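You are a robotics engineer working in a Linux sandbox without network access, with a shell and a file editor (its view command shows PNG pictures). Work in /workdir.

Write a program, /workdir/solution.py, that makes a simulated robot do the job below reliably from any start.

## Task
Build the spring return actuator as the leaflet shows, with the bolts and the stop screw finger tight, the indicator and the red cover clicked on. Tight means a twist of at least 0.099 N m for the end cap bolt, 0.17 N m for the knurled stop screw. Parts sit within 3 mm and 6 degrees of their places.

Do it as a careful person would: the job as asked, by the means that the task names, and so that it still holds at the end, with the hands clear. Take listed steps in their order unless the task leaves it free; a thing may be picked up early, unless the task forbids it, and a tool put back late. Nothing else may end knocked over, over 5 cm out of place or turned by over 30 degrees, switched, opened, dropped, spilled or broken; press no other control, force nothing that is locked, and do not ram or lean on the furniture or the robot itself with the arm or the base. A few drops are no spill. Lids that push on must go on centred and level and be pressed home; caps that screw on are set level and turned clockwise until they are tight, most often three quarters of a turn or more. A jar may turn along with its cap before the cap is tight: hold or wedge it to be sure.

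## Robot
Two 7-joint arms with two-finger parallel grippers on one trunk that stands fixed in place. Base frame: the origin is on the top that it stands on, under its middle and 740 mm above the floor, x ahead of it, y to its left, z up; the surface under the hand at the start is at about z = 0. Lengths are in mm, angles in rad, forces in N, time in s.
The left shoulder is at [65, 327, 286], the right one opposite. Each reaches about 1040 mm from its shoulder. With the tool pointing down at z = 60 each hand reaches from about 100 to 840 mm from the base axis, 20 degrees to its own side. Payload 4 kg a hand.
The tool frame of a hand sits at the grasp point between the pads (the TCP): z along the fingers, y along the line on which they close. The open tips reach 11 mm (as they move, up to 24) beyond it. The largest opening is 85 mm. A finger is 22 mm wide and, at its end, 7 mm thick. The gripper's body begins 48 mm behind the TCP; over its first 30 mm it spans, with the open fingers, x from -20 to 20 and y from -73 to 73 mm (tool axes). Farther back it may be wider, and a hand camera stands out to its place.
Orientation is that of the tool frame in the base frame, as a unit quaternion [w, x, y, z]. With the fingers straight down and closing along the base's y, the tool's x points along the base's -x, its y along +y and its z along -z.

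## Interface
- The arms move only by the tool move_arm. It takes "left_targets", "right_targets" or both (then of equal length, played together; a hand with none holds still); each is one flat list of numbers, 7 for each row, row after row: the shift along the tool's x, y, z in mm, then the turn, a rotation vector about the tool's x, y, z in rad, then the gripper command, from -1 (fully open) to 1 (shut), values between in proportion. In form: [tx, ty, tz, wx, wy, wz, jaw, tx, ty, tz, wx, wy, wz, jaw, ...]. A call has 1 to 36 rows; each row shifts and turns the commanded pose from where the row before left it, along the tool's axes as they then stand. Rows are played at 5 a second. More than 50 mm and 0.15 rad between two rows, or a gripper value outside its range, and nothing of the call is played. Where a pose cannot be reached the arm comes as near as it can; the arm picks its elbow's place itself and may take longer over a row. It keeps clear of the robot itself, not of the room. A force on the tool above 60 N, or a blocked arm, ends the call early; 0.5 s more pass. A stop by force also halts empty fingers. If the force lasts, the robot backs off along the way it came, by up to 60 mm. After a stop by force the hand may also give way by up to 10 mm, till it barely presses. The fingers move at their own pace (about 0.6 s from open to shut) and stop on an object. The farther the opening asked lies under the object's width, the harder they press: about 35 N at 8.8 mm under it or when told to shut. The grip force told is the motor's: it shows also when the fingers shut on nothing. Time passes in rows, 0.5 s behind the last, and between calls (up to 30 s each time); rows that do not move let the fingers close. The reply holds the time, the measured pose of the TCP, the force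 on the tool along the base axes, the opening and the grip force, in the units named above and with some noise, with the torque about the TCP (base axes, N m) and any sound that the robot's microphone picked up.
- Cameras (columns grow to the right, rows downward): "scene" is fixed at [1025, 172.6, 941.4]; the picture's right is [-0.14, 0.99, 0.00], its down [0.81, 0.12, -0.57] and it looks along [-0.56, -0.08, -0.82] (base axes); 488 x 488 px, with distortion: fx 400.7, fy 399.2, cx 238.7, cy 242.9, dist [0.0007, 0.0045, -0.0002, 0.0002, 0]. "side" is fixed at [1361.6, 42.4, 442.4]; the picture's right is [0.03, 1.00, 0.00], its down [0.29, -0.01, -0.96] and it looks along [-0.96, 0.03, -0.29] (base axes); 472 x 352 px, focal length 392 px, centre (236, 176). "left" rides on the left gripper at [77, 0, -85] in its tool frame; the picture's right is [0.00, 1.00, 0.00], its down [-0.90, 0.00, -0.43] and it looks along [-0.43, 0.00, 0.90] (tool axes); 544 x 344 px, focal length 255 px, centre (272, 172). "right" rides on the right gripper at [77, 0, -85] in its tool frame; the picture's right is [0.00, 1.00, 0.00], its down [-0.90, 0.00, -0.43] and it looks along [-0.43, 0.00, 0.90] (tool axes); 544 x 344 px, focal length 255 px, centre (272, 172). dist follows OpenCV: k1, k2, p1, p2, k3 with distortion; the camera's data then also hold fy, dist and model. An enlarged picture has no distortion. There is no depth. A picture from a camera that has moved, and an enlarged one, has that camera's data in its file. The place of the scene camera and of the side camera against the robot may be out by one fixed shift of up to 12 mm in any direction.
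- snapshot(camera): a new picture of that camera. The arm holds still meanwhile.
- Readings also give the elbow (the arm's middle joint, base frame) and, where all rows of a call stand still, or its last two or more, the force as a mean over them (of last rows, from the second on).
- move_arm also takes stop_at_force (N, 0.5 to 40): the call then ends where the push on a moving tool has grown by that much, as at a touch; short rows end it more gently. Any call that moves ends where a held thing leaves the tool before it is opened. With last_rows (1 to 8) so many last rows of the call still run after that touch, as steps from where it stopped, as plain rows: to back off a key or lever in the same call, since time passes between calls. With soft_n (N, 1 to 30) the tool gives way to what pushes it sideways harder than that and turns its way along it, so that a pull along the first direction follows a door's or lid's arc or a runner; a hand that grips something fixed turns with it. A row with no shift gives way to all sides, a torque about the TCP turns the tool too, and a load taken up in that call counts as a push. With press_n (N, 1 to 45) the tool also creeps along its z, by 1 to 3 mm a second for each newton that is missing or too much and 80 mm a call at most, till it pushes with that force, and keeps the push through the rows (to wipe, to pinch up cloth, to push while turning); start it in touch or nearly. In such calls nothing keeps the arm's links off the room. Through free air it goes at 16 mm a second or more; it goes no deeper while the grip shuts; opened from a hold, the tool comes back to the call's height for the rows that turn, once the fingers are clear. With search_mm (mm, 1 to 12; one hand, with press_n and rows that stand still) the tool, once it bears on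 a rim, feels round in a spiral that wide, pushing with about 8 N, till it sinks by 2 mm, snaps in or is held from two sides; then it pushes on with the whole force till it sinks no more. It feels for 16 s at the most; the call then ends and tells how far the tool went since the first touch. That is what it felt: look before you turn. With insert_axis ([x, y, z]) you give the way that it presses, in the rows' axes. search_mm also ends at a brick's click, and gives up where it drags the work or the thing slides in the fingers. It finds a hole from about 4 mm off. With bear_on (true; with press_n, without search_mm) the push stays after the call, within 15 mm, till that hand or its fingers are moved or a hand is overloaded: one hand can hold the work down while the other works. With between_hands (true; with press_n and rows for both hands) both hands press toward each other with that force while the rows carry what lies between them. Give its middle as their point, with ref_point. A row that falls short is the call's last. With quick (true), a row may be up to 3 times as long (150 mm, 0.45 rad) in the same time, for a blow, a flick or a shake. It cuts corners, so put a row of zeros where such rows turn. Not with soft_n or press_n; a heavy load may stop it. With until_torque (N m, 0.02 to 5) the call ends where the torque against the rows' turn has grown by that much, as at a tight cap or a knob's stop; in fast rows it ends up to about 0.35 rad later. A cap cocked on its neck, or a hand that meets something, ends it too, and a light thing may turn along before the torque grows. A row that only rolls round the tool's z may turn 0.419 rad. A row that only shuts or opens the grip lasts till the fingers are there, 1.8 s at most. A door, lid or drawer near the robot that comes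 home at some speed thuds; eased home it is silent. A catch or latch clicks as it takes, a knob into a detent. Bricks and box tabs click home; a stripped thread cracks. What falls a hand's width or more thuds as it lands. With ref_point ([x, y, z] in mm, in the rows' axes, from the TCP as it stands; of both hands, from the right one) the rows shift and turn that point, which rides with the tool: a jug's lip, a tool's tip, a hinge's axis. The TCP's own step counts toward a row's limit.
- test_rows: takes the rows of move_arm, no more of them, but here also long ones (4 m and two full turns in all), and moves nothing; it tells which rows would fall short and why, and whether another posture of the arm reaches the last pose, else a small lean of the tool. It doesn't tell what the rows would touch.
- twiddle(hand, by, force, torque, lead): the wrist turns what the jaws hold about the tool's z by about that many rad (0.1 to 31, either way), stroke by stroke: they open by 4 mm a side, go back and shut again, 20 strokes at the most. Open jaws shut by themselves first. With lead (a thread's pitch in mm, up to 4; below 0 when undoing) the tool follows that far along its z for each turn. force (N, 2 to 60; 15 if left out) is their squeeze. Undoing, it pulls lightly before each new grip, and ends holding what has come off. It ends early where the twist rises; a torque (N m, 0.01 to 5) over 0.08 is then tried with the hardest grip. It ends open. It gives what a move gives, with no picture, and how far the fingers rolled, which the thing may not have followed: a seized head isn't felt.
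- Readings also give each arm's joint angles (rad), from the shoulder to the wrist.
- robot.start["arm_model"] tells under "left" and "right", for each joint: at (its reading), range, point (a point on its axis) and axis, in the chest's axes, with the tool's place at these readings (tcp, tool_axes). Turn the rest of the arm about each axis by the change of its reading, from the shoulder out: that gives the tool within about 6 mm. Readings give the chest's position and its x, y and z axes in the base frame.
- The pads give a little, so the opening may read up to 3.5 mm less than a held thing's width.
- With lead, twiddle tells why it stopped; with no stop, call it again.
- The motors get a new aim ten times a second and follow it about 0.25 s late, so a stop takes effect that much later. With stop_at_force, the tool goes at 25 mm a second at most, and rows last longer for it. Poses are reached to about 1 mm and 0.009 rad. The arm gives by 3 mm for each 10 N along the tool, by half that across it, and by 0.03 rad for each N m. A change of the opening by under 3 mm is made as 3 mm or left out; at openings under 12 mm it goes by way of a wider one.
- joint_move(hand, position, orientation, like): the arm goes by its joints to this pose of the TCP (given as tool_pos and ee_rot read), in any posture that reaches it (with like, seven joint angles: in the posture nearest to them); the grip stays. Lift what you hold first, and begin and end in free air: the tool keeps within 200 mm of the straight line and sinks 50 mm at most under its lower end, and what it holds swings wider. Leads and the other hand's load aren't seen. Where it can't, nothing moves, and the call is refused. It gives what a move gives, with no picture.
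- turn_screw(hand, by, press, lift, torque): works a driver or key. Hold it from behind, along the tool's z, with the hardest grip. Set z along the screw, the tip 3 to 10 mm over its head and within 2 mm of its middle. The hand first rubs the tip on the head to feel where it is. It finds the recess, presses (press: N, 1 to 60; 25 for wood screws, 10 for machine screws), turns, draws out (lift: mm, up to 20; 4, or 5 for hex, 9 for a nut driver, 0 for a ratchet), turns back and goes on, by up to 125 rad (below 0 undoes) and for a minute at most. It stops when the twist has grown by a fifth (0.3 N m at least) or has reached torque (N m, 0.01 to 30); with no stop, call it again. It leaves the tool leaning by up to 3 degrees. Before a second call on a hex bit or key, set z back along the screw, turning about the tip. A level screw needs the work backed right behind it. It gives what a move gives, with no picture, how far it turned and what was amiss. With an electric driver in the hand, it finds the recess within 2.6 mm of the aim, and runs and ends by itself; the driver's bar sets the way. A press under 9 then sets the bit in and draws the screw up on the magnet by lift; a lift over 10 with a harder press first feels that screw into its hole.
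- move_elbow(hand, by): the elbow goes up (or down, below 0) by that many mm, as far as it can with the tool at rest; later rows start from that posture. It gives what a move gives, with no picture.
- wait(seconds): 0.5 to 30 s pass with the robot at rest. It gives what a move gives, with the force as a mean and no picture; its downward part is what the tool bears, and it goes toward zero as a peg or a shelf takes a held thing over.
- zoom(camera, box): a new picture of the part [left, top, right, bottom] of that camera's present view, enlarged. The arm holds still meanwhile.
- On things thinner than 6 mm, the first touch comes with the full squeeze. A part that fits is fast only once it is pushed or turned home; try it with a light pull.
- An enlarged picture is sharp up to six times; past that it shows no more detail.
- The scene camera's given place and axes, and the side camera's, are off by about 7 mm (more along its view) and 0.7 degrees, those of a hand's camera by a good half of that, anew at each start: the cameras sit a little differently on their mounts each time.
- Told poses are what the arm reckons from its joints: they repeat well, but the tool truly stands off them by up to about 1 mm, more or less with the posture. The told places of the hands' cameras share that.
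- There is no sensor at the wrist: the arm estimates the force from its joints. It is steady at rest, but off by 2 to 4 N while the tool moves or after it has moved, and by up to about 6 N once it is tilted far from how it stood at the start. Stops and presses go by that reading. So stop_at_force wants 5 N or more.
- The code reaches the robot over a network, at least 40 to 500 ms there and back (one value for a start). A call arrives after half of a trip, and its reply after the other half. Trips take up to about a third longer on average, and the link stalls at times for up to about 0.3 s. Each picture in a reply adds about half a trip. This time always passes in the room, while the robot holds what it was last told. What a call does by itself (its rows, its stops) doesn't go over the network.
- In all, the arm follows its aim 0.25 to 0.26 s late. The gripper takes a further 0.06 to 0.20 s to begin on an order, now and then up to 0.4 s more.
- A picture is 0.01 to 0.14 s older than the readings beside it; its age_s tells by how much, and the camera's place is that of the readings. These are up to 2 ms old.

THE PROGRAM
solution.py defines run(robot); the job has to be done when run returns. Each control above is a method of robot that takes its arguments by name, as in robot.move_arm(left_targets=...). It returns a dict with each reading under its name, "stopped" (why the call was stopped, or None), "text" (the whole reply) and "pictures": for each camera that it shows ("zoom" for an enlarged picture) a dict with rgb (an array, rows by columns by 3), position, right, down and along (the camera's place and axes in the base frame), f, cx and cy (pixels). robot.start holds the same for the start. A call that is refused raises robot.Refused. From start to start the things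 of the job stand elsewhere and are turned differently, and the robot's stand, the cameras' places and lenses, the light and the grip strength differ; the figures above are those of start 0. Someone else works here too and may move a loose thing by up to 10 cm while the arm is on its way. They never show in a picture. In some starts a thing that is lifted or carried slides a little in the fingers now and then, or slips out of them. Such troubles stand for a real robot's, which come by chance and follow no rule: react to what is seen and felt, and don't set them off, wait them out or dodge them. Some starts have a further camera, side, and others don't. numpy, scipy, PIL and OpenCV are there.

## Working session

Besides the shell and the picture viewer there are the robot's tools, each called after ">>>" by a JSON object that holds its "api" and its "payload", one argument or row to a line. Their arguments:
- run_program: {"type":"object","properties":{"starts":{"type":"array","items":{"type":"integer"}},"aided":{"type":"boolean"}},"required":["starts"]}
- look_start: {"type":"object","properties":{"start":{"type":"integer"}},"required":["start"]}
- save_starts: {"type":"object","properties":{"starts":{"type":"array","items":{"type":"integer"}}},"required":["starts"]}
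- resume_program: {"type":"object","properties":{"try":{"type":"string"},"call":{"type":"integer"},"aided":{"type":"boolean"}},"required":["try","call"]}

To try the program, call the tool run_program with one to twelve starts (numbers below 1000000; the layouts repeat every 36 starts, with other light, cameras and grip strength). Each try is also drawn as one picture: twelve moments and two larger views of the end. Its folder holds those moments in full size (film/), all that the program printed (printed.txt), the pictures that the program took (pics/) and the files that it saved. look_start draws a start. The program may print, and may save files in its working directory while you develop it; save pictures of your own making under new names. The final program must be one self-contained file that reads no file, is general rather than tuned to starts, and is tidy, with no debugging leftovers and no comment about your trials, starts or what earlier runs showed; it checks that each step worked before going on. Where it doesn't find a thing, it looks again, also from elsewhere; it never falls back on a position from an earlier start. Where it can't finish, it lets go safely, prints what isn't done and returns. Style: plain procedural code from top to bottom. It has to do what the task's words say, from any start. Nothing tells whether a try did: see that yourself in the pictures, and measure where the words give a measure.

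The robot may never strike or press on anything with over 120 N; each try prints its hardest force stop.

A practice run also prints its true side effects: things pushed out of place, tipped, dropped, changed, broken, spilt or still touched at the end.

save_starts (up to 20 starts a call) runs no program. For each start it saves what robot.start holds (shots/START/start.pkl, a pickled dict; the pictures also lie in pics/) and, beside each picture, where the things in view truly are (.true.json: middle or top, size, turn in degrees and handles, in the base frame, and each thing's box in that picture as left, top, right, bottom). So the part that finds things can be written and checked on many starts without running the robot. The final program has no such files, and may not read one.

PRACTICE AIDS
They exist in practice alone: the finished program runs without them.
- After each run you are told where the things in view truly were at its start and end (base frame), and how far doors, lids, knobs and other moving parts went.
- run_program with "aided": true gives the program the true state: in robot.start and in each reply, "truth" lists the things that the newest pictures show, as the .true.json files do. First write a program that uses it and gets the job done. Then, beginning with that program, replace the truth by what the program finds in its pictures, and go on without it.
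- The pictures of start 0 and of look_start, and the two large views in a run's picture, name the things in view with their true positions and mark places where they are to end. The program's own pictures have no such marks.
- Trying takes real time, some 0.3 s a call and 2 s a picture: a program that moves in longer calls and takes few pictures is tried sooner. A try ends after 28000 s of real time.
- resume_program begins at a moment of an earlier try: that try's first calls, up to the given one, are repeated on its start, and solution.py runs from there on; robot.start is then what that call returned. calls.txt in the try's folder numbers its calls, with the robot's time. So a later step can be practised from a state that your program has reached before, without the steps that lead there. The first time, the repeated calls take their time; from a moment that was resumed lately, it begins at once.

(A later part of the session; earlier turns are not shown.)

```bash
cd /workdir; cat src/50_find.py src/55_look.py
```

```text
# ---------------------------------------------------------------- finding things

CELL = 2.0  # mm to a cell of the bench's maps
WHOLE_BENCH = vec(-80, -420), vec(900, 640)
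GREYS = ("dark", "metal", "white")


def standing(things):
    """The things that can hide others: all but the flat holders."""
    return [thing for thing in things if thing["kind"] == "foot" or KINDS[thing["kind"]][1] != "dark"]


def middle_of(kind, pose):
    return pose[0] + pose[1] @ FORMS[kind]["middle"]


def colour_maps(colour, pics, region, floor):
    """Gives a function for the map, at a height, of how far the pictures agree on a colour nothing known explains."""
    layers, size = [], tuple(np.ceil((region[1] - region[0]) / CELL).astype(int).tolist())
    for pic in pics:
        alike, unlike = [*pic["fingers"], *POSTS], []
        for thing in standing(S["things"]):
            own = KINDS.get(thing["kind"], (0, "metal"))[1]
            same = own == colour or (own in GREYS and colour in GREYS) or thing["kind"] in ("body", "leaflet")
            if middle_of(thing["kind"], thing["pose"])[2] > floor - 1:
                (alike if same else unlike).append((FORMS[thing["kind"]], thing["pose"]))
        free = 1 - silhouette(pic, alike)
        like = likeness(cv2.GaussianBlur(pic["rgb"], (0, 0), 0.8), colour) * free
        layers.append(np.dstack([like, np.maximum(free * (1 - silhouette(pic, unlike)), like)]))

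    @functools.lru_cache(24)
    def level(z):
        total = np.zeros((size[1], size[0], 2), np.float32)
        for pic, layer in zip(pics, layers):
            K = np.array([[pic["f"], 0, pic["centre"][0]], [0, pic["f"], pic["centre"][1]], [0, 0, 1]])
            H = K @ pic["axes"].T @ np.column_stack([CELL * EX, CELL * EY, vec(*region[0], z) - pic["at"]])
            warped = cv2.warpPerspective(layer, H, size, flags=cv2.INTER_LINEAR | cv2.WARP_INVERSE_MAP)
            total += warped * (H[2, 0] * np.arange(size[0]) + H[2, 1] * np.arange(size[1])[:, None] + H[2, 2] > 0)[..., None]
        return (total[..., 0] + 0.1) / (total[..., 1] + 0.3)

    return level


def resting_poses(kind, up, lift):
    """The poses, over the bench's origin, of a thing that rests with a given side up, turned every way."""
    form, period = FORMS[kind], KINDS[kind][2]
    R = frame(up, EX + 0.01 * EY if abs(up[2]) > 0.99 else EZ).T
    z = S["bench"] + lift - (form["corners"] @ up).min()
    span, step = period if abs(up[2]) > 0.99 else 360, 15 if form["size"] < 100 else 5
    return [(z * EZ, about(EZ, yaw) @ R) for yaw in range(0, max(span, 1), step)]


def halo(form, R):
    """Points round a thing, level with its core, at which its colour has ended."""
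    if len(form["halo"]):
        return form["halo"]
    outward = np.concatenate([circle(r, 12) for r in (8, 12, 16, 21)]) @ R
    X = (form["core"][:, None] + outward).reshape(-1, 3)
    X = X[np.abs(distance(form, (np.zeros(3), np.eye(3)), X) - 7) < 2]
    return X[np.argsort(np.arctan2(*(X @ R.T).T[:2]))][np.linspace(0, len(X) - 1, 16).astype(int)]


def votes(kind, pics, region, wanted, floor=0):
    """The likeliest poses of a kind of thing by its colour alone, a few for each way in which it can rest.

    With a floor it is looked for at that height, on top of the assembly.
    """
    form, level, found = FORMS[kind], colour_maps(KINDS[kind][1], pics, region, floor), []
    pad = int(form["size"] / CELL) + 15
    for up, lift in [(up, lift) for up, lifts in KINDS[kind][3] for lift in ((floor,) if floor else lifts)]:
        poses, padded, best, which = resting_poses(kind, up, lift), {}, np.float32(-1), 0
        core, rim = form["core"], halo(form, poses[0][1])
        marks, weights = np.concatenate([core, rim]), [1 / len(core)] * len(core) + [-0.9 / len(rim)] * len(rim)
        for k, pose in enumerate(poses):
            vote = 0
            for (x, y, z), weight in zip(marks @ pose[1].T + pose[0], weights):
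                z, column, row = 3 * round(z / 3), pad + round(x / CELL), pad + round(y / CELL)
                if z not in padded:
                    padded[z] = np.pad(level(z) - 1 / 3, pad)
                vote = vote + weight * padded[z][row:row - 2 * pad, column:column - 2 * pad]
            best, which = np.maximum(best, vote), np.where(vote > best, k, which)
        smooth = cv2.GaussianBlur(best, (0, 0), 1.5)
        rows, columns = np.nonzero((smooth == ndimage.maximum_filter(smooth, 9)) & (best > 0.08))
        peaks = [(smooth[row, column], moved(poses[which[row, column]], vec(*region[0], 0) + CELL * vec(column, row, 0)))
                 for row, column in zip(rows, columns)]
        peaks = (peak for peak in sorted(peaks, key=lambda peak: -peak[0]) if not overlaps(kind, peak[1]))
        found += itertools.islice(peaks, wanted)
    return found


def in_sight(kind, pose, pic, blockers):
    """Which of a thing's core points a picture shows, and where."""
    X = FORMS[kind]["core"] @ pose[1].T + pose[0]
    uv = project(pic, X)
    seen = inside(pic, uv, 2)
    for form, other in [*pic["fingers"], *blockers] if seen.any() else ():
        seen &= ~hidden(form, other, X, pic["at"])
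    return seen, uv


def colour_share(kind, pose, pics, blockers):
    """How much of a thing at this pose has its colour in the pictures."""
    likes = []
    for pic in pics:
        seen, uv = in_sight(kind, pose, pic, blockers)
        likes += list(likeness(sample(pic["rgb"], uv), KINDS[kind][1])[seen])
    return float(np.mean(likes)) if likes else 0.0


def blockers_near(pose, *left_out):
    """The shapes that may hide a part of a thing at this pose; the body is sunk a little, as its bore lies open."""
    return [(FORMS[thing["kind"]], moved(thing["pose"], -3 * EZ * (thing["kind"] == "body")))
            for thing in S["things"] if all(thing is not out for out in left_out)
            and np.linalg.norm(thing["pose"][0] - pose[0]) < 2 * FORMS[thing["kind"]]["size"] + 60]


def spun(pose, degrees, axis=EZ):
    return pose[0], about(axis, degrees) @ pose[1]


def overlaps(kind, pose):
    """Whether a thing at this pose would stand where a known one does."""
    X = FORMS[kind]["core"] @ pose[1].T + pose[0]
    if KINDS[kind][1] == "dark":
        X[:, 2] = S["bench"] + 2
    skin = FORMS[kind]["skin"] @ pose[1].T + pose[0]
    return (any((distance(FORMS[thing["kind"]], thing["pose"], X) < -0.5).mean() > 0.2 for thing in S["things"])
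            or any((distance(FORMS[kind], twin["pose"], skin) < -1).mean() > 0.08 for twin in known(kind)))


def hovers(kind, pose):
    """How far a thing at this pose is from anything that could bear it."""
    X = np.concatenate([FORMS[kind]["skin"], FORMS[kind]["corners"]]) @ pose[1].T + pose[0]
    return gaps(X, np.zeros(len(X)), others()).min()


def examine(kind, pose, pics):
    """Draws a rough pose onto the pictures; gives (score, pose)."""
    form, blockers = FORMS[kind], blockers_near(pose)
    shown = [in_sight(kind, pose, pic, blockers)[0].mean() for pic in pics]
    pics = [pics[k] for k in sorted(range(len(pics)), key=lambda k: -shown[k] * pics[k]["f"] ** 0.2)[:6] if shown[k] > 0.2]
    if not pics or colour_share(kind, pose, pics, blockers) < 0.15:
        return 0.0, pose
    span = max(KINDS[kind][2], 1) if abs(pose[1][2, 2]) > 0.99 else 360
    step = min(15, 280 / np.linalg.norm((form["skin"] @ pose[1].T)[:, :2], axis=1).max())
    turns = np.arange(0, span, step) if span < 52 * step else (step * np.arange(-3, 4) + vec(0, 180)[:, None]).ravel()
    rough = scan(form, [spun(pose, turn_by) for turn_by in turns], pics[:3], (EX, EY), 6.0, blockers, 80)
    loose = 5 if kind == "piston" else 0.3
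    free = freedom([3 * EX, 3 * EY, (3 if kind in ("piston", "body") else 0.3) * EZ], [loose * EX, loose * EY, 4 * EZ])
    found = []
    for _, pose in rough[:2]:
        pose, share = fit(form, pose, pics, free, 2.5, blockers)
        share *= min(1.0, colour_share(kind, pose, pics, blockers) / 0.5)
        found.append((share * (0.6 if kind != "piston" and hovers(kind, pose) > 3 else 1), pose))
    return max(found, key=lambda entry: entry[0])


def detect(kind, pics, wanted, region=WHOLE_BENCH, floor=0):
    """Adds to the known things up to so many of a kind that the pictures show; gives those."""
    seen = [(*examine(kind, pose, pics), vote) for vote, pose in votes(kind, pics, region, wanted + 2, floor)]
    added = []
    for score, pose, vote in sorted(seen, key=lambda entry: -entry[0] * min(entry[2], 0.6)):
        if score > 0.25 and len(added) < wanted and not overlaps(kind, pose):
            added.append({"kind": kind, "pose": pose, "fitted": False})
            S["things"].append(added[-1])
    return added


def known(kind):
    return [thing for thing in S["things"] if thing["kind"] == kind]


def missing(kind):
    return KINDS[kind][0] - len(known(kind))


def forget(thing):
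    S["things"] = [other for other in S["things"] if other is not thing]


def pad_sightings(pics):
    """For whole views that show the open fingers well: the picture, the pads' corners, and where they fall in it."""
    seen, corners = [], PAD_FACES.reshape(-1, 3)
    for pic in pics:
        told, bare = pic["fingers"][0][1], dict(pic, fingers=[])
        tries = [moved(told, pic["axes"][:, 2] * depth) for depth in range(-12, 13, 2)]
        pose = scan(FORMS["pads"], tries, [bare], pic["axes"].T, 8)[0][1]
        for reach in (2.0, 1.0):
            pose, share = fit(FORMS["pads"], pose, [bare], freedom(3 * np.eye(3), 0.5 * np.eye(3)), reach)
        if share > 0.75:
            seen.append((bare, corners @ told[1].T + told[0], project(pic, corners @ pose[1].T + pose[0])))
    return seen


def adjust_camera(pics, pads):
    """Finds the body's place and the camera's error from pictures of the body's top; tells whether that worked."""
    body, marks = S["body"], np.concatenate([BOLT_PLACES + BODY_TOP * EZ, circle(39, 4, BODY_TOP + 5)])
    seen, top = [], body["pose"][0] + BODY_TOP * body["pose"][1][:, 2]
    body["pose"] = top - BODY_TOP * EZ, frame(EZ, body["pose"][1][:, 0])
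    for pic in pics:
        sight = frame(top - pic["at"], EX + 0.1 * EY)
        tries = [moved(body["pose"], sight[:, 2] * depth) for depth in range(-20, 21, 4)]
        pose = scan(FORMS["body"], tries, [pic], sight.T, 14)[0][1]
        for reach in (3.0, 1.2):
            pose, share = fit(FORMS["body"], pose, [pic], freedom(np.eye(3) * 4, np.eye(3) * 1.5), reach, centre=top)
        if share > 0.65:
            seen.append((pic, project(pic, marks @ pose[1].T + pose[0])))
    if len(seen) < 4:
        return False

    def misfit(x):
        pose = nudged(body["pose"], vec(*x[6:9], 0, 0, x[9]), body["pose"][0])
        errors = [x[:3] / 4, x[3:6] / 0.008, x[6:9] / 20]
        for pic, uv in seen:
            place_camera(pic, x[:6])
            off = (project(pic, marks @ pose[1].T + pose[0]) - uv) * np.linalg.norm(top - pic["at"]) / pic["f"]
            errors += [off.mean(0) / 0.25, (off - off.mean(0)).ravel() / 0.08]
        for pic, corners, uv in pads:
            place_camera(pic, x[:6])
            errors.append((project(pic, corners) - uv).ravel() / 1.0)
        return np.concatenate(errors)

    x = least_squares(misfit, np.concatenate([S["camera_error"], np.zeros(4)]), loss="soft_l1",
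                      x_scale=vec(1, 1, 1, 0.005, 0.005, 0.005, 1, 1, 1, 0.005)).x
    S["camera_error"] = x[:6]
    body["pose"] = nudged(body["pose"], vec(*x[6:9], 0, 0, x[9]), body["pose"][0])
    S["bench"] = body["pose"][0][2]
    for pic in pics:
        place_camera(pic, x[:6])
    return True


# ---------------------------------------------------------------- looking round

# Places (x, y) of the camera high over the bench and the side that it faces from; the second lot is for what is missed.
STATIONS = ([(700, 200, 315), (502, -5, 315), (290, -215, 315), (220, 195, 225)],
            [(150, -170, 270), (330, 60, 20), (480, 330, 0), (780, 400, 330), (620, 80, 260)])
# Azimuth, lean and distance of the views of the body's top by which the camera is calibrated.
CALIBRATION_VIEWS = ([(225, 0, 190), (270, -20, 300), (315, 25, 200), (0, -25, 180), (45, 0, 190), (80, -15, 260),
                      (340, 5, 170)], [(250, 10, 220), (295, -10, 170), (20, 15, 240), (60, -25, 200)])


def overview(pose):
    """The whole view from a pose, then four enlarged quarters of what the fingers leave free of it."""
    if not visit(pose):
        return []
    size = S["view"]["size"]
    corners = [size * (x, y) for x in (1 / 12, 1 / 2) for y in (0, 5 / 12)]
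    return [shoot([0, 0, *size])] + [shoot([*corner, *(corner + size * 5 / 12)]) for corner in corners]


def look_round(stations):
    """Pictures of the whole bench, taken from high enough to pass over whatever stands on it."""
    unseen = {"kind": "unseen", "pose": (np.zeros(3), np.eye(3))}
    S["things"].append(unseen)
    try:
        park(HELPER)
        if known("body"):
            forget(unseen)
        return [pic for x, y, az in stations
                for pic in overview((vec(x, y, 420) - tool_down(az) @ CAMERA_PLACE, tool_down(az)))]
    finally:
        forget(unseen)


def balance_colours(pics):
    """Takes the light's colour from the brown of the bench."""
    grid = np.array([(x, y, 0) for x in range(100, 700, 20) for y in range(-200, 400, 20)], float)
    rgb = np.concatenate([sample(pic["rgb"], project(pic, grid))[inside(pic, project(pic, grid))] for pic in pics])
    brown = rgb[(rgb[:, 0] > 1.2 * rgb[:, 2]) & (rgb[:, 1] > rgb[:, 2]) & (rgb[:, 0] > rgb[:, 1])]
    S["gain"] = BENCH_COLOUR / np.median(brown if len(brown) > 200 else rgb, axis=0)


def calibrate(whole_views):
    """Looks at the body's top from several sides; tells whether its place and the camera's error came out."""
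    pics, pads = [], pad_sightings(whole_views)
    for views in CALIBRATION_VIEWS:
        top = S["body"]["pose"][0] + BODY_TOP * EZ
        for pose in (view_pose(top, *view) for view in views):
            if visit(pose):
                pics.append(look(top, 75))
        if adjust_camera(pics, pads) and adjust_camera(pics, pads):
            return True
    return False


def in_body(point, R=np.eye(3)):
    return compose(S["body"]["pose"], (vec(*point), R))


def side_hole_share(turned, pics):
    """How well the pictures show the side hole where it would be with the body turned by so much."""
    hole = compose(spun(S["body"]["pose"], turned), (vec(0, -48, SHAFT_HEIGHT), frame(-EY, EX)))
    facing = [pic for pic in pics if angle_between(pic["at"] - hole[0], hole[1][:, 2]) < 70]
    return fit(FORMS["side hole"], hole, facing, freedom(0.3 * np.eye(3)), 1.5)[1]


def find_side_hole(pics):
    """Turns the body's frame so that its -y points out of the side hole."""
    for turned in sorted(range(0, 360, 90), key=lambda turned: -side_hole_share(turned, pics)):
        out = spun(S["body"]["pose"], turned)[1] @ -EY
        hole = S["body"]["pose"][0] + 48 * out + SHAFT_HEIGHT * EZ
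        for pose in (view_pose(hole, azimuth(out) + aside, 20, 200) for aside in (0, 25, -25)):
            if visit(pose) and side_hole_share(turned, [look(hole, 40)]) > 0.35:
                S["body"]["pose"] = spun(S["body"]["pose"], turned)
                return
    raise Trouble("the body's side hole was not found")


def survey():
    """Finds the body, calibrates the camera on it, and finds everything else on the bench."""
    pics = []
    for stations in STATIONS:
        pics += look_round(stations)
        if not known("body"):
            balance_colours(pics)
            S["things"] = []
            if not detect("body", pics[::5], 1):
                continue
            S["body"] = known("body")[0]
            detect("leaflet", pics[::5], 1)
            if not calibrate(pics[::5]):
                S["things"] = []
                continue
            for pic in pics:
                place_camera(pic, S["camera_error"])
            find_side_hole(pics)
            S["things"] = [S["body"], {"kind": "foot", "pose": S["body"]["pose"]}]
        for kind in filter(missing, KINDS):
            detect(kind, pics[::5] if kind == "leaflet" else pics, missing(kind))
        if not any(map(missing, KINDS)):
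            break
    if not known("body"):
        raise Trouble("the body was not found")


def top_height():
    """How high the flat top of the assembly is by now."""
    return CAP_TOP if any(cap["fitted"] for cap in known("end cap")) else BODY_TOP


def places_to_look(near):
    """Pictures, region and floor for each stage of a search: round a point, on the assembly, all over the bench."""
    if near is not None:
        spot = vec(*near[:2], S["bench"])
        views = [view_pose(spot, az, lean, 380) for lean in (-15, 0) for az in (315, 50, 230, 0, 270, 100)]
        yield sum(itertools.islice(filter(None, map(overview, views)), 3), []), (spot[:2] - 180, spot[:2] + 180), 0
    top = in_body((0, 0, top_height()))[0]
    views = filter(visit, (view_pose(top, az, 0, 230) for az in (315, 45, 225, 0, 270)))
    yield [look(top, 75) for _ in itertools.islice(views, 3)], (top[:2] - 70, top[:2] + 70), top_height()
    pics = []
    for stations in STATIONS:
        pics += look_round(stations)
        yield pics, WHOLE_BENCH, 0


def search(kind, near=None):
    """Looks for a part that isn't where it was, and gives it."""
    for pics, region, floor in places_to_look(near):
        for thing in detect(kind, pics, 1, region, floor):
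            return thing
    raise DeadEnd(f"no {kind} was found")


def close_pictures(thing, leans=(-10, 5, 20)):
    """Takes picture after picture of a thing from places where it shows well, each from another side."""
    form, pose, blockers = FORMS[thing["kind"]], thing["pose"], blockers_near(thing["pose"], thing) + POSTS
    X, middle = form["skin"][::max(1, len(form["skin"]) // 50)] @ pose[1].T + pose[0], middle_of(thing["kind"], pose)
    options = []
    for az, lean, away in itertools.product(range(15, 360, 30), leans, (150, 220, 320)):
        view = view_pose(middle, az, lean, away + form["radius"])
        for cost, joints in postures(HAND, view)[:1]:
            eye = view[0] + view[1] @ CAMERA_PLACE
            options.append((cost + 10 * covered(X, eye, blockers) + away / 120 - lean / 40, joints, view, eye))
    while options:
        options.sort(key=lambda option: option[0] + 0.7 * np.abs(option[1] - joint_angles(HAND)).max())
        _, _, view, eye = options.pop(0)
        if visit(view):
            options = [option for option in options if angle_between(option[3] - middle, eye - middle) > 35]
            yield look(middle, form["radius"] + 12)


def two_pictures(thing):
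    return list(itertools.islice(close_pictures(thing), 2))


def refit(thing, pose, pics, free, reach):
    """Draws a pose of a thing onto close pictures; gives (score, pose)."""
    kind, blockers = thing["kind"], blockers_near(pose, thing)
    pose, share = fit(FORMS[kind], pose, pics, free, reach, blockers, middle_of(kind, pose))
    return share * min(1.0, colour_share(kind, pose, pics, blockers) / 0.4), pose


def settled(kind, pose):
    """The pose set exactly into the way of resting that it is near, if the thing has a flat or round side to rest on."""
    for up, _ in KINDS[kind][3] if kind != "piston" else ():
        axis = pose[1][:, 2]
        lean = angle_between(axis, EZ) - angle_between(up, EZ)
        if abs(lean) < 6:
            R = turn(np.cross(axis, EZ) / max(np.hypot(*axis[:2]), 1e-9) * np.radians(lean))
            middle = middle_of(kind, pose)
            return middle + R @ (pose[0] - middle), R @ pose[1]
    return pose


def bar_evidence(thing, pose, pics):
    """How plainly the pictures show the indicator's black bar where it would be at this pose."""
    X, likes = BAR_MARKS @ pose[1].T + pose[0], []
    for pic in pics:
        uv = project(pic, X)
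        seen = inside(pic, uv, 2)
        for blocker in [(FORMS["indicator"], pose), *pic["fingers"], *blockers_near(pose, thing)]:
            seen &= ~hidden(*blocker, X, pic["at"])
        likes += list(likeness(sample(pic["rgb"], uv), "black")[seen] - 0.3)
    return np.sum(likes) / (len(likes) + len(X) / 2)


def rack_evidence(thing, pose, pics):
    """How plainly the pictures show the piston's rack where it would be at this pose."""
    blockers = [(FORMS["piston disc"], pose), *blockers_near(pose, thing)]
    shown = sum(len(outline(FORMS["piston rack"], pose, pic, blockers)[0]) for pic in pics)
    return fit(FORMS["piston rack"], pose, pics, freedom(0.3 * np.eye(3)), 1.0, blockers)[1] * shown / (shown + 50) - 0.1


def told_apart(thing, turns, evidence, pics):
    """Of the turns that leave a thing's outline much the same, the one that shows; looks from lower down until one does."""
    poses, more = [(thing["pose"][0], thing["pose"][1] @ R) for R in turns], close_pictures(thing, (20, 30, 40))
    while True:
        score, pose = max(((evidence(thing, pose, pics), pose) for pose in poses), key=lambda entry: entry[0])
        note("told apart", round(score, 2), len(pics))
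        pic = next(more, None) if score < 0.22 and len(pics) < 7 else None
        if pic is None:
            return pose
        pics.append(pic)


def any_tilt(thing, pics):
    """Draws a part onto close pictures with every freedom, also as leaning on something; gives (score, pose)."""
    kind, pose, free = thing["kind"], thing["pose"], freedom(2 * np.eye(3), 3 * np.eye(3))
    found, middle = [refit(thing, pose, pics, free, 2.0)], middle_of(kind, pose)
    if found[0][0] < 0.75:
        leaning = [nudged(pose, vec(0, 0, FORMS[kind]["radius"] * np.sin(tilt), *heading(az) * tilt), middle)
                   for tilt in np.radians([8, 17]) for az in range(0, 360, 45)]
        for _, rough in scan(FORMS[kind], leaning, pics, (EX, EY), 8.0, blockers_near(pose, thing))[:4]:
            score, rough = refit(thing, rough, pics, freedom(3 * np.eye(3), 5 * np.eye(3)), 3.0)
            found.append((score - 0.05, rough))
    return max(found, key=lambda entry: entry[0])


def inspect(thing):
    """Looks closely at a loose part for its exact pose, and finds it anew where it has gone."""
    kind = thing["kind"]
    for _ in range(4):
        pics, middle = two_pictures(thing), middle_of(kind, thing["pose"])
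        forget(thing)
        floor = top_height() * (middle[2] > BODY_TOP - 30)
        likely = votes(kind, pics, (middle[:2] - 50, middle[:2] + 50), 1, floor)
        poses = [thing["pose"], *(pose for _, pose in likely)]
        score, thing["pose"] = max((examine(kind, pose, pics) for pose in poses), key=lambda entry: entry[0])
        if score > 0.15:
            score, thing["pose"] = any_tilt(thing, pics)
        if score > 0.4 and (floor or not overlaps(kind, thing["pose"])):
            S["things"].append(thing)
            if kind == "piston":
                thing["pose"] = told_apart(thing, [about(EZ, spin) for spin in range(0, 360, 60)], rack_evidence, pics)
            if kind == "indicator":
                turns = [about(EY, flip) @ about(EZ, spin) for flip in (0, 180) for spin in range(0, 180, 10)]
                thing["pose"] = told_apart(thing, turns, bar_evidence, pics)
            spin = [4 * thing["pose"][1][:, 2]] if KINDS[kind][2] else []
            free_score, free_pose = refit(thing, thing["pose"], pics, freedom(2 * np.eye(3), 3 * np.eye(3)), 2.0)
            score, pose = refit(thing, settled(kind, free_pose), pics, freedom(2 * np.eye(3), [3 * EZ, *spin]), 1.2)
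            thing["score"], thing["pose"] = (score, pose) if score > free_score - 0.08 else (free_score, free_pose)
            note("inspected", kind, thing["pose"], round(score, 2), round(free_score, 2))
            return
        note("not there", kind, thing["pose"], score)
        found = search(kind, middle)
        thing["pose"] = found["pose"]
        S["things"] = [thing if other is found else other for other in S["things"]]
    raise Trouble(f"the {kind} could not be made out")
```

```bash
cd /workdir; cat src/60_grasp.py
```

```text
# ---------------------------------------------------------------- taking and putting down

# A part is gripped across a width that it has over a stretch of its axis, the fingers reaching down to one of the
# lows; a ring is gripped by its wall, at that radius. Grips after the first serve only to put a part somewhere handier.
Grip = collections.namedtuple("Grip", "width stretch lows wall", defaults=[0])
GRIPS = {
    "pinion": [Grip(17.6, (18, 51), (22.5,)), Grip(26, (-31, 18), (-12, -28)), Grip(17.6, (-61, -31), (-56,))],
    "bush": [Grip(33.4, (0.5, 11), (1.9,))],
    "collar": [Grip(29.4, (-4, 4), (-3.1,))],
    "indicator": [Grip(37.4, (-8, 8), (-7,))],
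    "piston": [Grip(16, (0, 16), (2,))],
    "spring": [Grip(15.6, (-19, 19), (8, 2, -4))],
    "seal": [Grip(4.6, (-2.3, 2.3), (-2.8, -1.4), 42.6)],
    "end cap": [Grip(29.6, (36, 52), (38.5,))],
    "bolt": [Grip(13, (0, 10), (-1.5, -4.5, -8)), Grip(7.6, (-50, 0), (-25, -38, -52))],
    "washer": [Grip(20.6, (-1.5, 1.5), (-2.8, -1.2, -0.6))],
    "stop screw": [Grip(21.6, (0, 12.6), (0, -5)), Grip(9.4, (-29, 0), (-25, -34))],
    "cover": [Grip(28, (0, 13.7), (4, 1.5))],
}
# A part first meets the assembly at entry mm from its place and is let go short mm from it. Stopping up to guided mm
# before that, it is led by chamfers and only wants a press; up to engaged mm before, it is safe to let go of.
# Its turn about its axis is right every key degrees; 0 stands for any.
Job = collections.namedtuple("Job", "entry short guided engaged key")
JOBS = {"pinion": Job(94, 14, 0, 2.5, 0), "bush": Job(40, 0, 13, 13, 0), "collar": Job(18, 0, 9, 4, 0),
        "indicator": Job(10, 0, 6, 5, 180), "piston": Job(71, 0, 12, 8, 360), "spring": Job(32, 0, 0, 3.5, 0),
        "seal": Job(32, 5.5, 0, 4, 0), "end cap": Job(28, 0, 7, 6, 90), "bolt": Job(50, 7.4, 0, 1.5, 0),
        "washer": Job(3, 3, 0, 3, 0), "stop screw": Job(29, 9, 0, 2.5, 0), "cover": Job(11, 0, 0, 5, 0)}
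TWO_WAY = ("collar", "spring", "washer", "seal")  # the same from both ends
SPINS = range(0, 360, 15)
SPUN = {spin: about(EZ, spin) for spin in SPINS}
STEEPEST_PICK, STEEPEST_DELIVERY = 56, 75  # degrees by which the hand may lean


def hold_pose(grip, tilt, past, low, flip, spin):
    """The tool's pose in a part's frame: tilted off the axis, its tips past it and its lowest corner at low.

    On a wall the hand is tilted outwards.
    """
    R = about(EY, tilt) @ frame(-EZ, heading(flip))
    tip = vec(-past, 0, low + 11 * np.sin(np.radians(tilt)))
    if grip.wall:
        R = about(EX, -tilt) @ frame(-EZ, heading(flip))
        tip = vec(0, grip.wall + low * np.tan(np.radians(tilt)), low)
    return compose((np.zeros(3), about(EZ, spin)), (tip - R[:, 2] * tip_reach(grip.width), R))


def hold_sorts(grip, anywhere):
    """The ways to take a grip, but for the spin about the part's axis, as (cost, way): by how well the pads bear."""
    if grip.wall:
        return [(2.0 * grip.lows.index(low), (grip, tilt, 0, low, flip))
                for tilt in (15, 8, 0) for low in grip.lows for flip in (0, 180)]
    z, length, sorts = np.linspace(*grip.stretch, 40), grip.stretch[1] - grip.stretch[0], []
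    lows = (*grip.lows, grip.stretch[0] - 6, grip.stretch[0] - 14) if anywhere else grip.lows
    for tilt, past, low in itertools.product((*range(0, 91, 10), 110, 130), (-2, 0, 2.5, 5, 8), lows):
        sine, cosine = np.sin(np.radians(tilt)), np.cos(np.radians(tilt))
        above = z - low - 11 * sine
        depth, aside = past * sine + above * cosine, past * cosine - above * sine
        bearing = np.mean(np.clip(depth / min(5, length / 2), 0, 1) * np.clip((11 - np.abs(aside)) / 2, 0, 1)) * length
        sorts.append((bearing, (past * cosine / 8) ** 2 + 0.3 * lows.index(low), (grip, tilt, past, low)))
    ample = min(max(sort[0] for sort in sorts), 18 if grip is GRIPS["pinion"][0] else 9)
    return [(cost + 8 * max(0, 1 - bearing / ample) ** 2, (*way, flip))
            for bearing, cost, way in sorts if bearing > 0.4 * ample for flip in (0, 180)]


def backed(pose, by):
    """A tool pose drawn back along its fingers."""
    return moved(pose, -by * pose[1][:, 2])


def crowding(poses, width, obstacles):
    """A cost for how little room the hand has at these poses."""
    gap = hand_gaps(poses, width, obstacles).min(0)
    things, own = gap[:len(obstacles) + 1], gap[len(obstacles) + 1:]
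    if things.min() < 0.3 or own.min() < 9:
        return np.inf
    return np.sum((np.maximum(0, 7 - things) / 5) ** 2) + np.sum((np.maximum(0, 35 - own) / 12) ** 2)


def stance(poses, hand=HAND):
    """A cost for the arm's posture at the first of these poses and for its lean there, and its joint angles."""
    found = postures(hand, poses[0])
    if not found or not all(reachable(hand, pose) for pose in poses[1:]) or forearm_gap(hand, [found[0][1]]) < 5:
        return np.inf, None
    return 0.5 * found[0][0] + (angle_between(poses[0][1][:, 2], -EZ) / 35) ** 2, found[0][1]


def best_delivery(thing, hold, width, goals, out):
    """The cheapest of the goals for a part in a given hold, as (cost, tool pose, joint angles)."""
    best, tried = (np.inf, None, None), []
    for pose in (compose(goal, hold) for goal in goals):
        if angle_between(pose[1][:, 2], -EZ) < STEEPEST_DELIVERY:
            tried.append((*stance([pose, moved(pose, out * (JOBS[thing["kind"]].entry + 20))]), pose))
    for cost, joints, pose in sorted(tried, key=lambda entry: entry[0]):
        if cost < best[0]:
            poses = [moved(pose, 2 * out), backed(moved(pose, 2 * out), 15), backed(pose, 45), moved(pose, 25 * out)]
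            cost += crowding(poses, width + 3, others(thing))
            best = min(best, (cost, pose, joints), key=lambda entry: entry[0])
    return best


def best_approach(thing, pose, width):
    """The cost of gripping a part at a tool pose, with the opening to come in with and the joint angles."""
    cramp = crowding([pose, moved(pose, 15 * EZ), moved(pose, 50 * EZ)], width, others(thing))
    cost, joints = stance([pose, backed(pose, 80), moved(pose, 50 * EZ)]) if cramp < np.inf else (np.inf, None)
    if cost == np.inf:
        return cost, None, None
    X = FORMS[thing["kind"]]["core"] @ thing["pose"][1].T + thing["pose"][0]
    eye = compose(backed(pose, 25), (CAMERA_PLACE, np.eye(3)))[0]
    cost += cramp / 2 + 2 * covered(X, eye, blockers_near(thing["pose"], thing))
    cost += sum(4 for place, R in thing.get("tried", ())
                if np.linalg.norm(place - pose[0]) < 20 and np.linalg.norm(rotvec(R.T @ pose[1])) < 0.3)
    way = [backed(pose, by) for by in (0, 12, 30, 55, 80)]
    tight, spare = min((crowding(way, width + spare, others()) + (14 - spare) ** 2 / 60, spare) for spare in (14, 8, 4))
    return cost + tight, width + spare, joints


def grasp_options(thing, goal_lean, anywhere):
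    """The grips worth trying on a part as it lies, as (least cost, own cost, way, end, spin), cheapest first."""
    kind, R, options = thing["kind"], thing["pose"][1], []
    ends = [R, R @ about(EX, 180)] if kind in TWO_WAY else [R]
    if not KINDS[kind][2]:
        ends = [frame(end[:, 2], EZ if abs(end[2, 2]) < 0.99 else S["body"]["pose"][1][:, 0]) for end in ends]
    sorts = [sort for grip in GRIPS[kind][:None if anywhere else 1] for sort in hold_sorts(grip, anywhere)]
    for (cost, way), end, spin in itertools.product(sorts, ends, SPINS):
        (ahead, aside, upward), tilt = end[2] @ SPUN[spin], np.radians(way[1])
        lean = np.degrees(np.arccos(np.clip(np.sin(tilt) * ahead + np.cos(tilt) * upward, -1, 1)))
        if lean < STEEPEST_PICK and abs(goal_lean - way[1]) < STEEPEST_DELIVERY:
            cost += (aside / 0.3) ** 2 + (wrap(spin - 30, 60) * upward / 12) ** 2 * (kind == "bolt")
            options.append((cost + (lean / 35) ** 2 + ((goal_lean - way[1]) / 35) ** 2, cost, way, end, spin))
    return sorted(options, key=lambda option: option[0])


def plan_grasp(thing, goals, out, approaches, deliveries, anywhere=False):
    """The best grip for taking a part to one of the goals, which it nears from the side that out points to; or None.

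    Approaches and deliveries keep what has been worked out for the part where it lies, and for these goals.
    """
    key, place, best, patience = JOBS[thing["kind"]].key, thing["pose"][0], {"cost": np.inf}, 120
    for least, cost, way, end, spin in grasp_options(thing, angle_between(goals[0][1][:, 2], EZ), anywhere):
        if least > min(best["cost"] - 0.3, 12) or patience <= 0:
            break
        hold, width = hold_pose(*way, spin), way[0].width
        here, there = (way, end.tobytes(), spin), (*way, spin % key if key else 0)
        if cost + deliveries.get(there, (0,))[0] >= best["cost"] - 0.3:
            continue
        if here not in approaches:
            approaches[here] = best_approach(thing, compose((place, end), hold), width)
        approach, spread, joints = approaches[here]
        patience -= best["cost"] < 4
        if cost + approach >= best["cost"] - 0.3:
            continue
        if there not in deliveries:
            deliveries[there] = best_delivery(thing, hold_pose(*there), width, goals, out)
        delivery, pose, far_joints = deliveries[there]
        cost += approach + delivery + (0.2 * np.abs(joints - far_joints).max() if delivery < np.inf else 0)
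        if cost < best["cost"]:
            best = {"cost": cost, "pose": (place, end), "grip": way[0], "hold": hold, "opening": spread,
                    "goal": compose(pose, inverse(hold))}
            note("", best.update(way=(*way[1:], spin, way[0].width)))
    return best if best["cost"] < np.inf else None


def centred(grip, hold):
    """A part's pose in the tool frame once the closing fingers have drawn it to their middle."""
    place, R = inverse(hold)
    if grip.wall:
        wall = place + R @ (grip.wall * unit(hold[0] * (1, 1, 0)))
        return place - wall[1] * EY, R
    gripped = np.mean(grip.stretch) * EZ
    level = frame(R[:, 2] * (1, 0, 1), R[:, 0])
    return (place + R @ gripped) * (1, 0, 1) - level @ gripped, level


def holding():
    """Whether the fingers stand as wide as the part that they should hold."""
    return S["held"] is not None and -3.8 < opening(HAND) - S["held"]["grip"].width < 3


def held_pose():
    return compose(tool(HAND), S["held"]["in_hand"])


def seen_in_hand(slides):
    """The held part's pose in the tool frame as the camera shows it, with a score; it may have slid down by so much."""
    thing, (place, R) = S["held"], tool(HAND)
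    kind, pose = thing["kind"], compose(held_pose(), thing["bias"])
    pic, blockers = look(middle_of(kind, pose), FORMS[kind]["radius"] + 12), blockers_near(pose)
    down, across, _ = frame(R[:, 1], -EZ).T
    free = freedom([3 * down, 0.5 * across], [4 * R[:, 1]] + [3 * pose[1][:, 2]] * bool(JOBS[kind].key))
    pads = place + R[:, 2] * (tip_reach(opening(HAND)) - 6)
    found = [fit(FORMS[kind], moved(pose, slide * down), [pic], free, 2.0, blockers, pads) for slide in slides]
    pose, share = max(found, key=lambda entry: entry[1])
    return compose(inverse(tool(HAND)), pose), share


def check_hold():
    """Makes sure that the part is still held, and allows for it if it has slid in the fingers."""
    thing = S["held"]
    if not holding():
        raise Trouble(f"the {thing['kind']} is no longer in the fingers")
    seen, share = seen_in_hand((0, 3, 6, 9))
    seen = compose(seen, inverse(thing["bias"]))
    shift, R = compose(inverse(thing["in_hand"]), seen)
    note("slide", thing["kind"], shift, np.degrees(rotvec(R)), round(share, 2), round(thing["share"], 2))
    if share > 0.6 * thing["share"] and (np.linalg.norm(shift) > 1.3 or np.degrees(np.linalg.norm(rotvec(R))) > 2.5):
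        thing["in_hand"] = seen


def still_there(thing, pics):
    """Sets a part's place by the pictures taken on the way down to it; raises where they don't show it there."""
    kind, blockers = thing["kind"], blockers_near(thing["pose"], thing)
    pics = [pic for pic in pics if in_sight(kind, thing["pose"], pic, blockers)[0].mean() > 0.3]
    if pics:
        _, pose = refit(thing, thing["pose"], pics, freedom([2 * EX, 2 * EY], [2 * EZ]), 2.0)
        score = refit(thing, pose, pics[-1:], freedom([0.3 * EX, 0.3 * EY]), 1.0)[0]
        note("hover", kind, pose[0] - thing["pose"][0], round(score, 2), round(thing["score"], 2))
        if score < 0.45 * thing["score"] or np.linalg.norm(middle_of(kind, pose) - middle_of(kind, thing["pose"])) > 4:
            raise Trouble(f"the {kind} is not where it was")
        thing["pose"] = pose


def come_down(thing, hold, width):
    """Brings the open fingers round a part, looking at it on the way; for a flat washer, down until they touch."""
    set_jaws(HAND, width)
    travel(HAND, backed(compose(thing["pose"], hold), 80))
    pics = []
    for back in (80, 25):
        if back < 80:
            checked(line(HAND, backed(compose(thing["pose"], hold), back), step=20))
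        pics.append(look(middle_of(thing["kind"], thing["pose"]), FORMS[thing["kind"]]["radius"] + 10))
        still_there(thing, pics)
    pose = compose(thing["pose"], hold)
    lies_flat = thing["kind"] == "washer" and hand_gaps([pose], width, others(thing)).min() < 2.5
    line(HAND, backed(pose, 18), backed(pose, -4 * lies_flat), step=5, stop_at_force=7 if lies_flat else 10)
    if np.linalg.norm(tool(HAND)[0] - pose[0]) > 3 + lies_flat:
        raise Trouble(f"the fingers met something on their way to the {thing['kind']}")


def take(thing, grasp):
    """Grips a part and lifts it."""
    thing["pose"], thing["grip"] = grasp["pose"], grasp["grip"]
    thing.setdefault("tried", []).append(compose(grasp["pose"], grasp["hold"]))
    come_down(thing, grasp["hold"], grasp["opening"])
    set_jaws(HAND, 0)
    thing["in_hand"] = centred(thing["grip"], compose(inverse(thing["pose"]), tool(HAND)))
    thing["bias"], S["held"] = (np.zeros(3), np.eye(3)), thing
    if not holding():
        S["held"] = None
        set_jaws(HAND, grasp["opening"])
        raise Trouble(f"the fingers did not close on the {thing['kind']}")
    forget(thing)
    seen, thing["share"] = seen_in_hand((0,))
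    thing["bias"] = compose(inverse(thing["in_hand"]), seen)
    note("bias", thing["kind"], thing["bias"][0], np.degrees(rotvec(thing["bias"][1])), opening(HAND))
    checked(line(HAND, moved(S["aim"][HAND], 20 * EZ), moved(S["aim"][HAND], 50 * EZ), step=15))


def let_go():
    """Opens the fingers, draws them back, and counts the part among the things that stand about."""
    thing = S["held"]
    thing["pose"], S["held"] = held_pose(), None
    S["things"].append(thing)
    set_jaws(HAND, thing["grip"].width + 6)
    line(HAND, backed(S["aim"][HAND], 20), backed(S["aim"][HAND], 45), step=15)


def put_down(pose):
    """Lowers the held part on to the bench, or a holder, at a pose and lets go of it."""
    there = compose(pose, inverse(S["held"]["in_hand"]))
    travel(HAND, moved(there, 45 * EZ))
    checked(line(HAND, moved(there, 15 * EZ)))
    line(HAND, moved(there, -3 * EZ), step=3, stop_at_force=6)
    let_go()


def free_spots():
    """Places on the bench among the holders where there is most room for a part."""
    anchors = [thing["pose"][0] for thing in S["things"] if thing["kind"] == "foot" or KINDS[thing["kind"]][1] == "dark"]
    spots = np.array([a + (b - a) * share for a, b in itertools.combinations(anchors, 2)
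                      for share in np.arange(0.2, 0.85, 0.1)]).reshape(-1, 3) * (1, 1, 0)
    room = np.min([distance(form, pose, spots + (S["bench"] + 3) * EZ) - 30 * (form["corners"][:, 2].max() > 100)
                   for form, pose in others() + POSTS], axis=0)
    chosen = []
    for spot in spots[np.argsort(-room)][:np.sum(room > 0.6 * room.max(initial=0))]:
        if all(np.linalg.norm(spot - other) > 60 for other in chosen):
            chosen.append(spot)
    return chosen[:3]


def plan_set_up(thing, goals, out=None):
    """A grip for putting a part down elsewhere, turned towards the goals as far as can be; or None.

    Given the side from which the goals are neared, it tries for a place from which the part can go on to them.
    """
    kind, was, approaches, deliveries, first = thing["kind"], thing["pose"], {}, {}, None
    ups = [up for up, lifts in KINDS[kind][3] if 0 in lifts] + list(circle(1, 12)) * (kind == "indicator")
    for up in sorted(ups, key=lambda up: min(angle_between(up, R[2]) for _, R in goals)):
        place, R = resting_poses(kind, up, 0)[0]
        rests = [(spot + place, about(EZ, yaw) @ R) for spot in free_spots() for yaw in range(0, 360, 30)]
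        for _ in range(5 if kind in TWO_WAY or angle_between(up, was[1][2]) < 100 or not KINDS[kind][2] else 0):
            grasp = plan_grasp(thing, rests, EZ, approaches, {}, anywhere=True) if rests else None
            if grasp is None:
                break
            thing["pose"], first = grasp["goal"], first or grasp
            onward = grasp if out is None else plan_grasp(thing, goals, out, {}, deliveries)
            thing["pose"] = was
            if onward and onward["cost"] < 11:
                return grasp
            rests = [rest for rest in rests if np.linalg.norm(rotvec(rest[1].T @ grasp["goal"][1])) > 0.6]
        if first:
            return first
    return None


def set_up(thing, goals, out):
    """Puts a part that can't be gripped for its goals down elsewhere, or else a loose one that is in the way."""
    def gap(other):
        return distance(FORMS[other["kind"]], other["pose"], middle_of(thing["kind"], thing["pose"]))

    near = [other for other in S["things"] if other["kind"] in JOBS and not other["fitted"] and gap(other) < 70]
    for mover in sorted(near, key=lambda other: -np.inf if other is thing else gap(other)):
        if mover is not thing:
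            inspect(mover)
        grasp = plan_set_up(thing, goals, out) if mover is thing else plan_set_up(mover, [mover["pose"]])
        if grasp:
            note("set up", mover["kind"], grasp["way"], grasp["goal"], grasp["cost"])
            take(mover, grasp)
            return put_down(grasp["goal"])
    raise DeadEnd(f"the {thing['kind']} can't be gripped where it lies")
```

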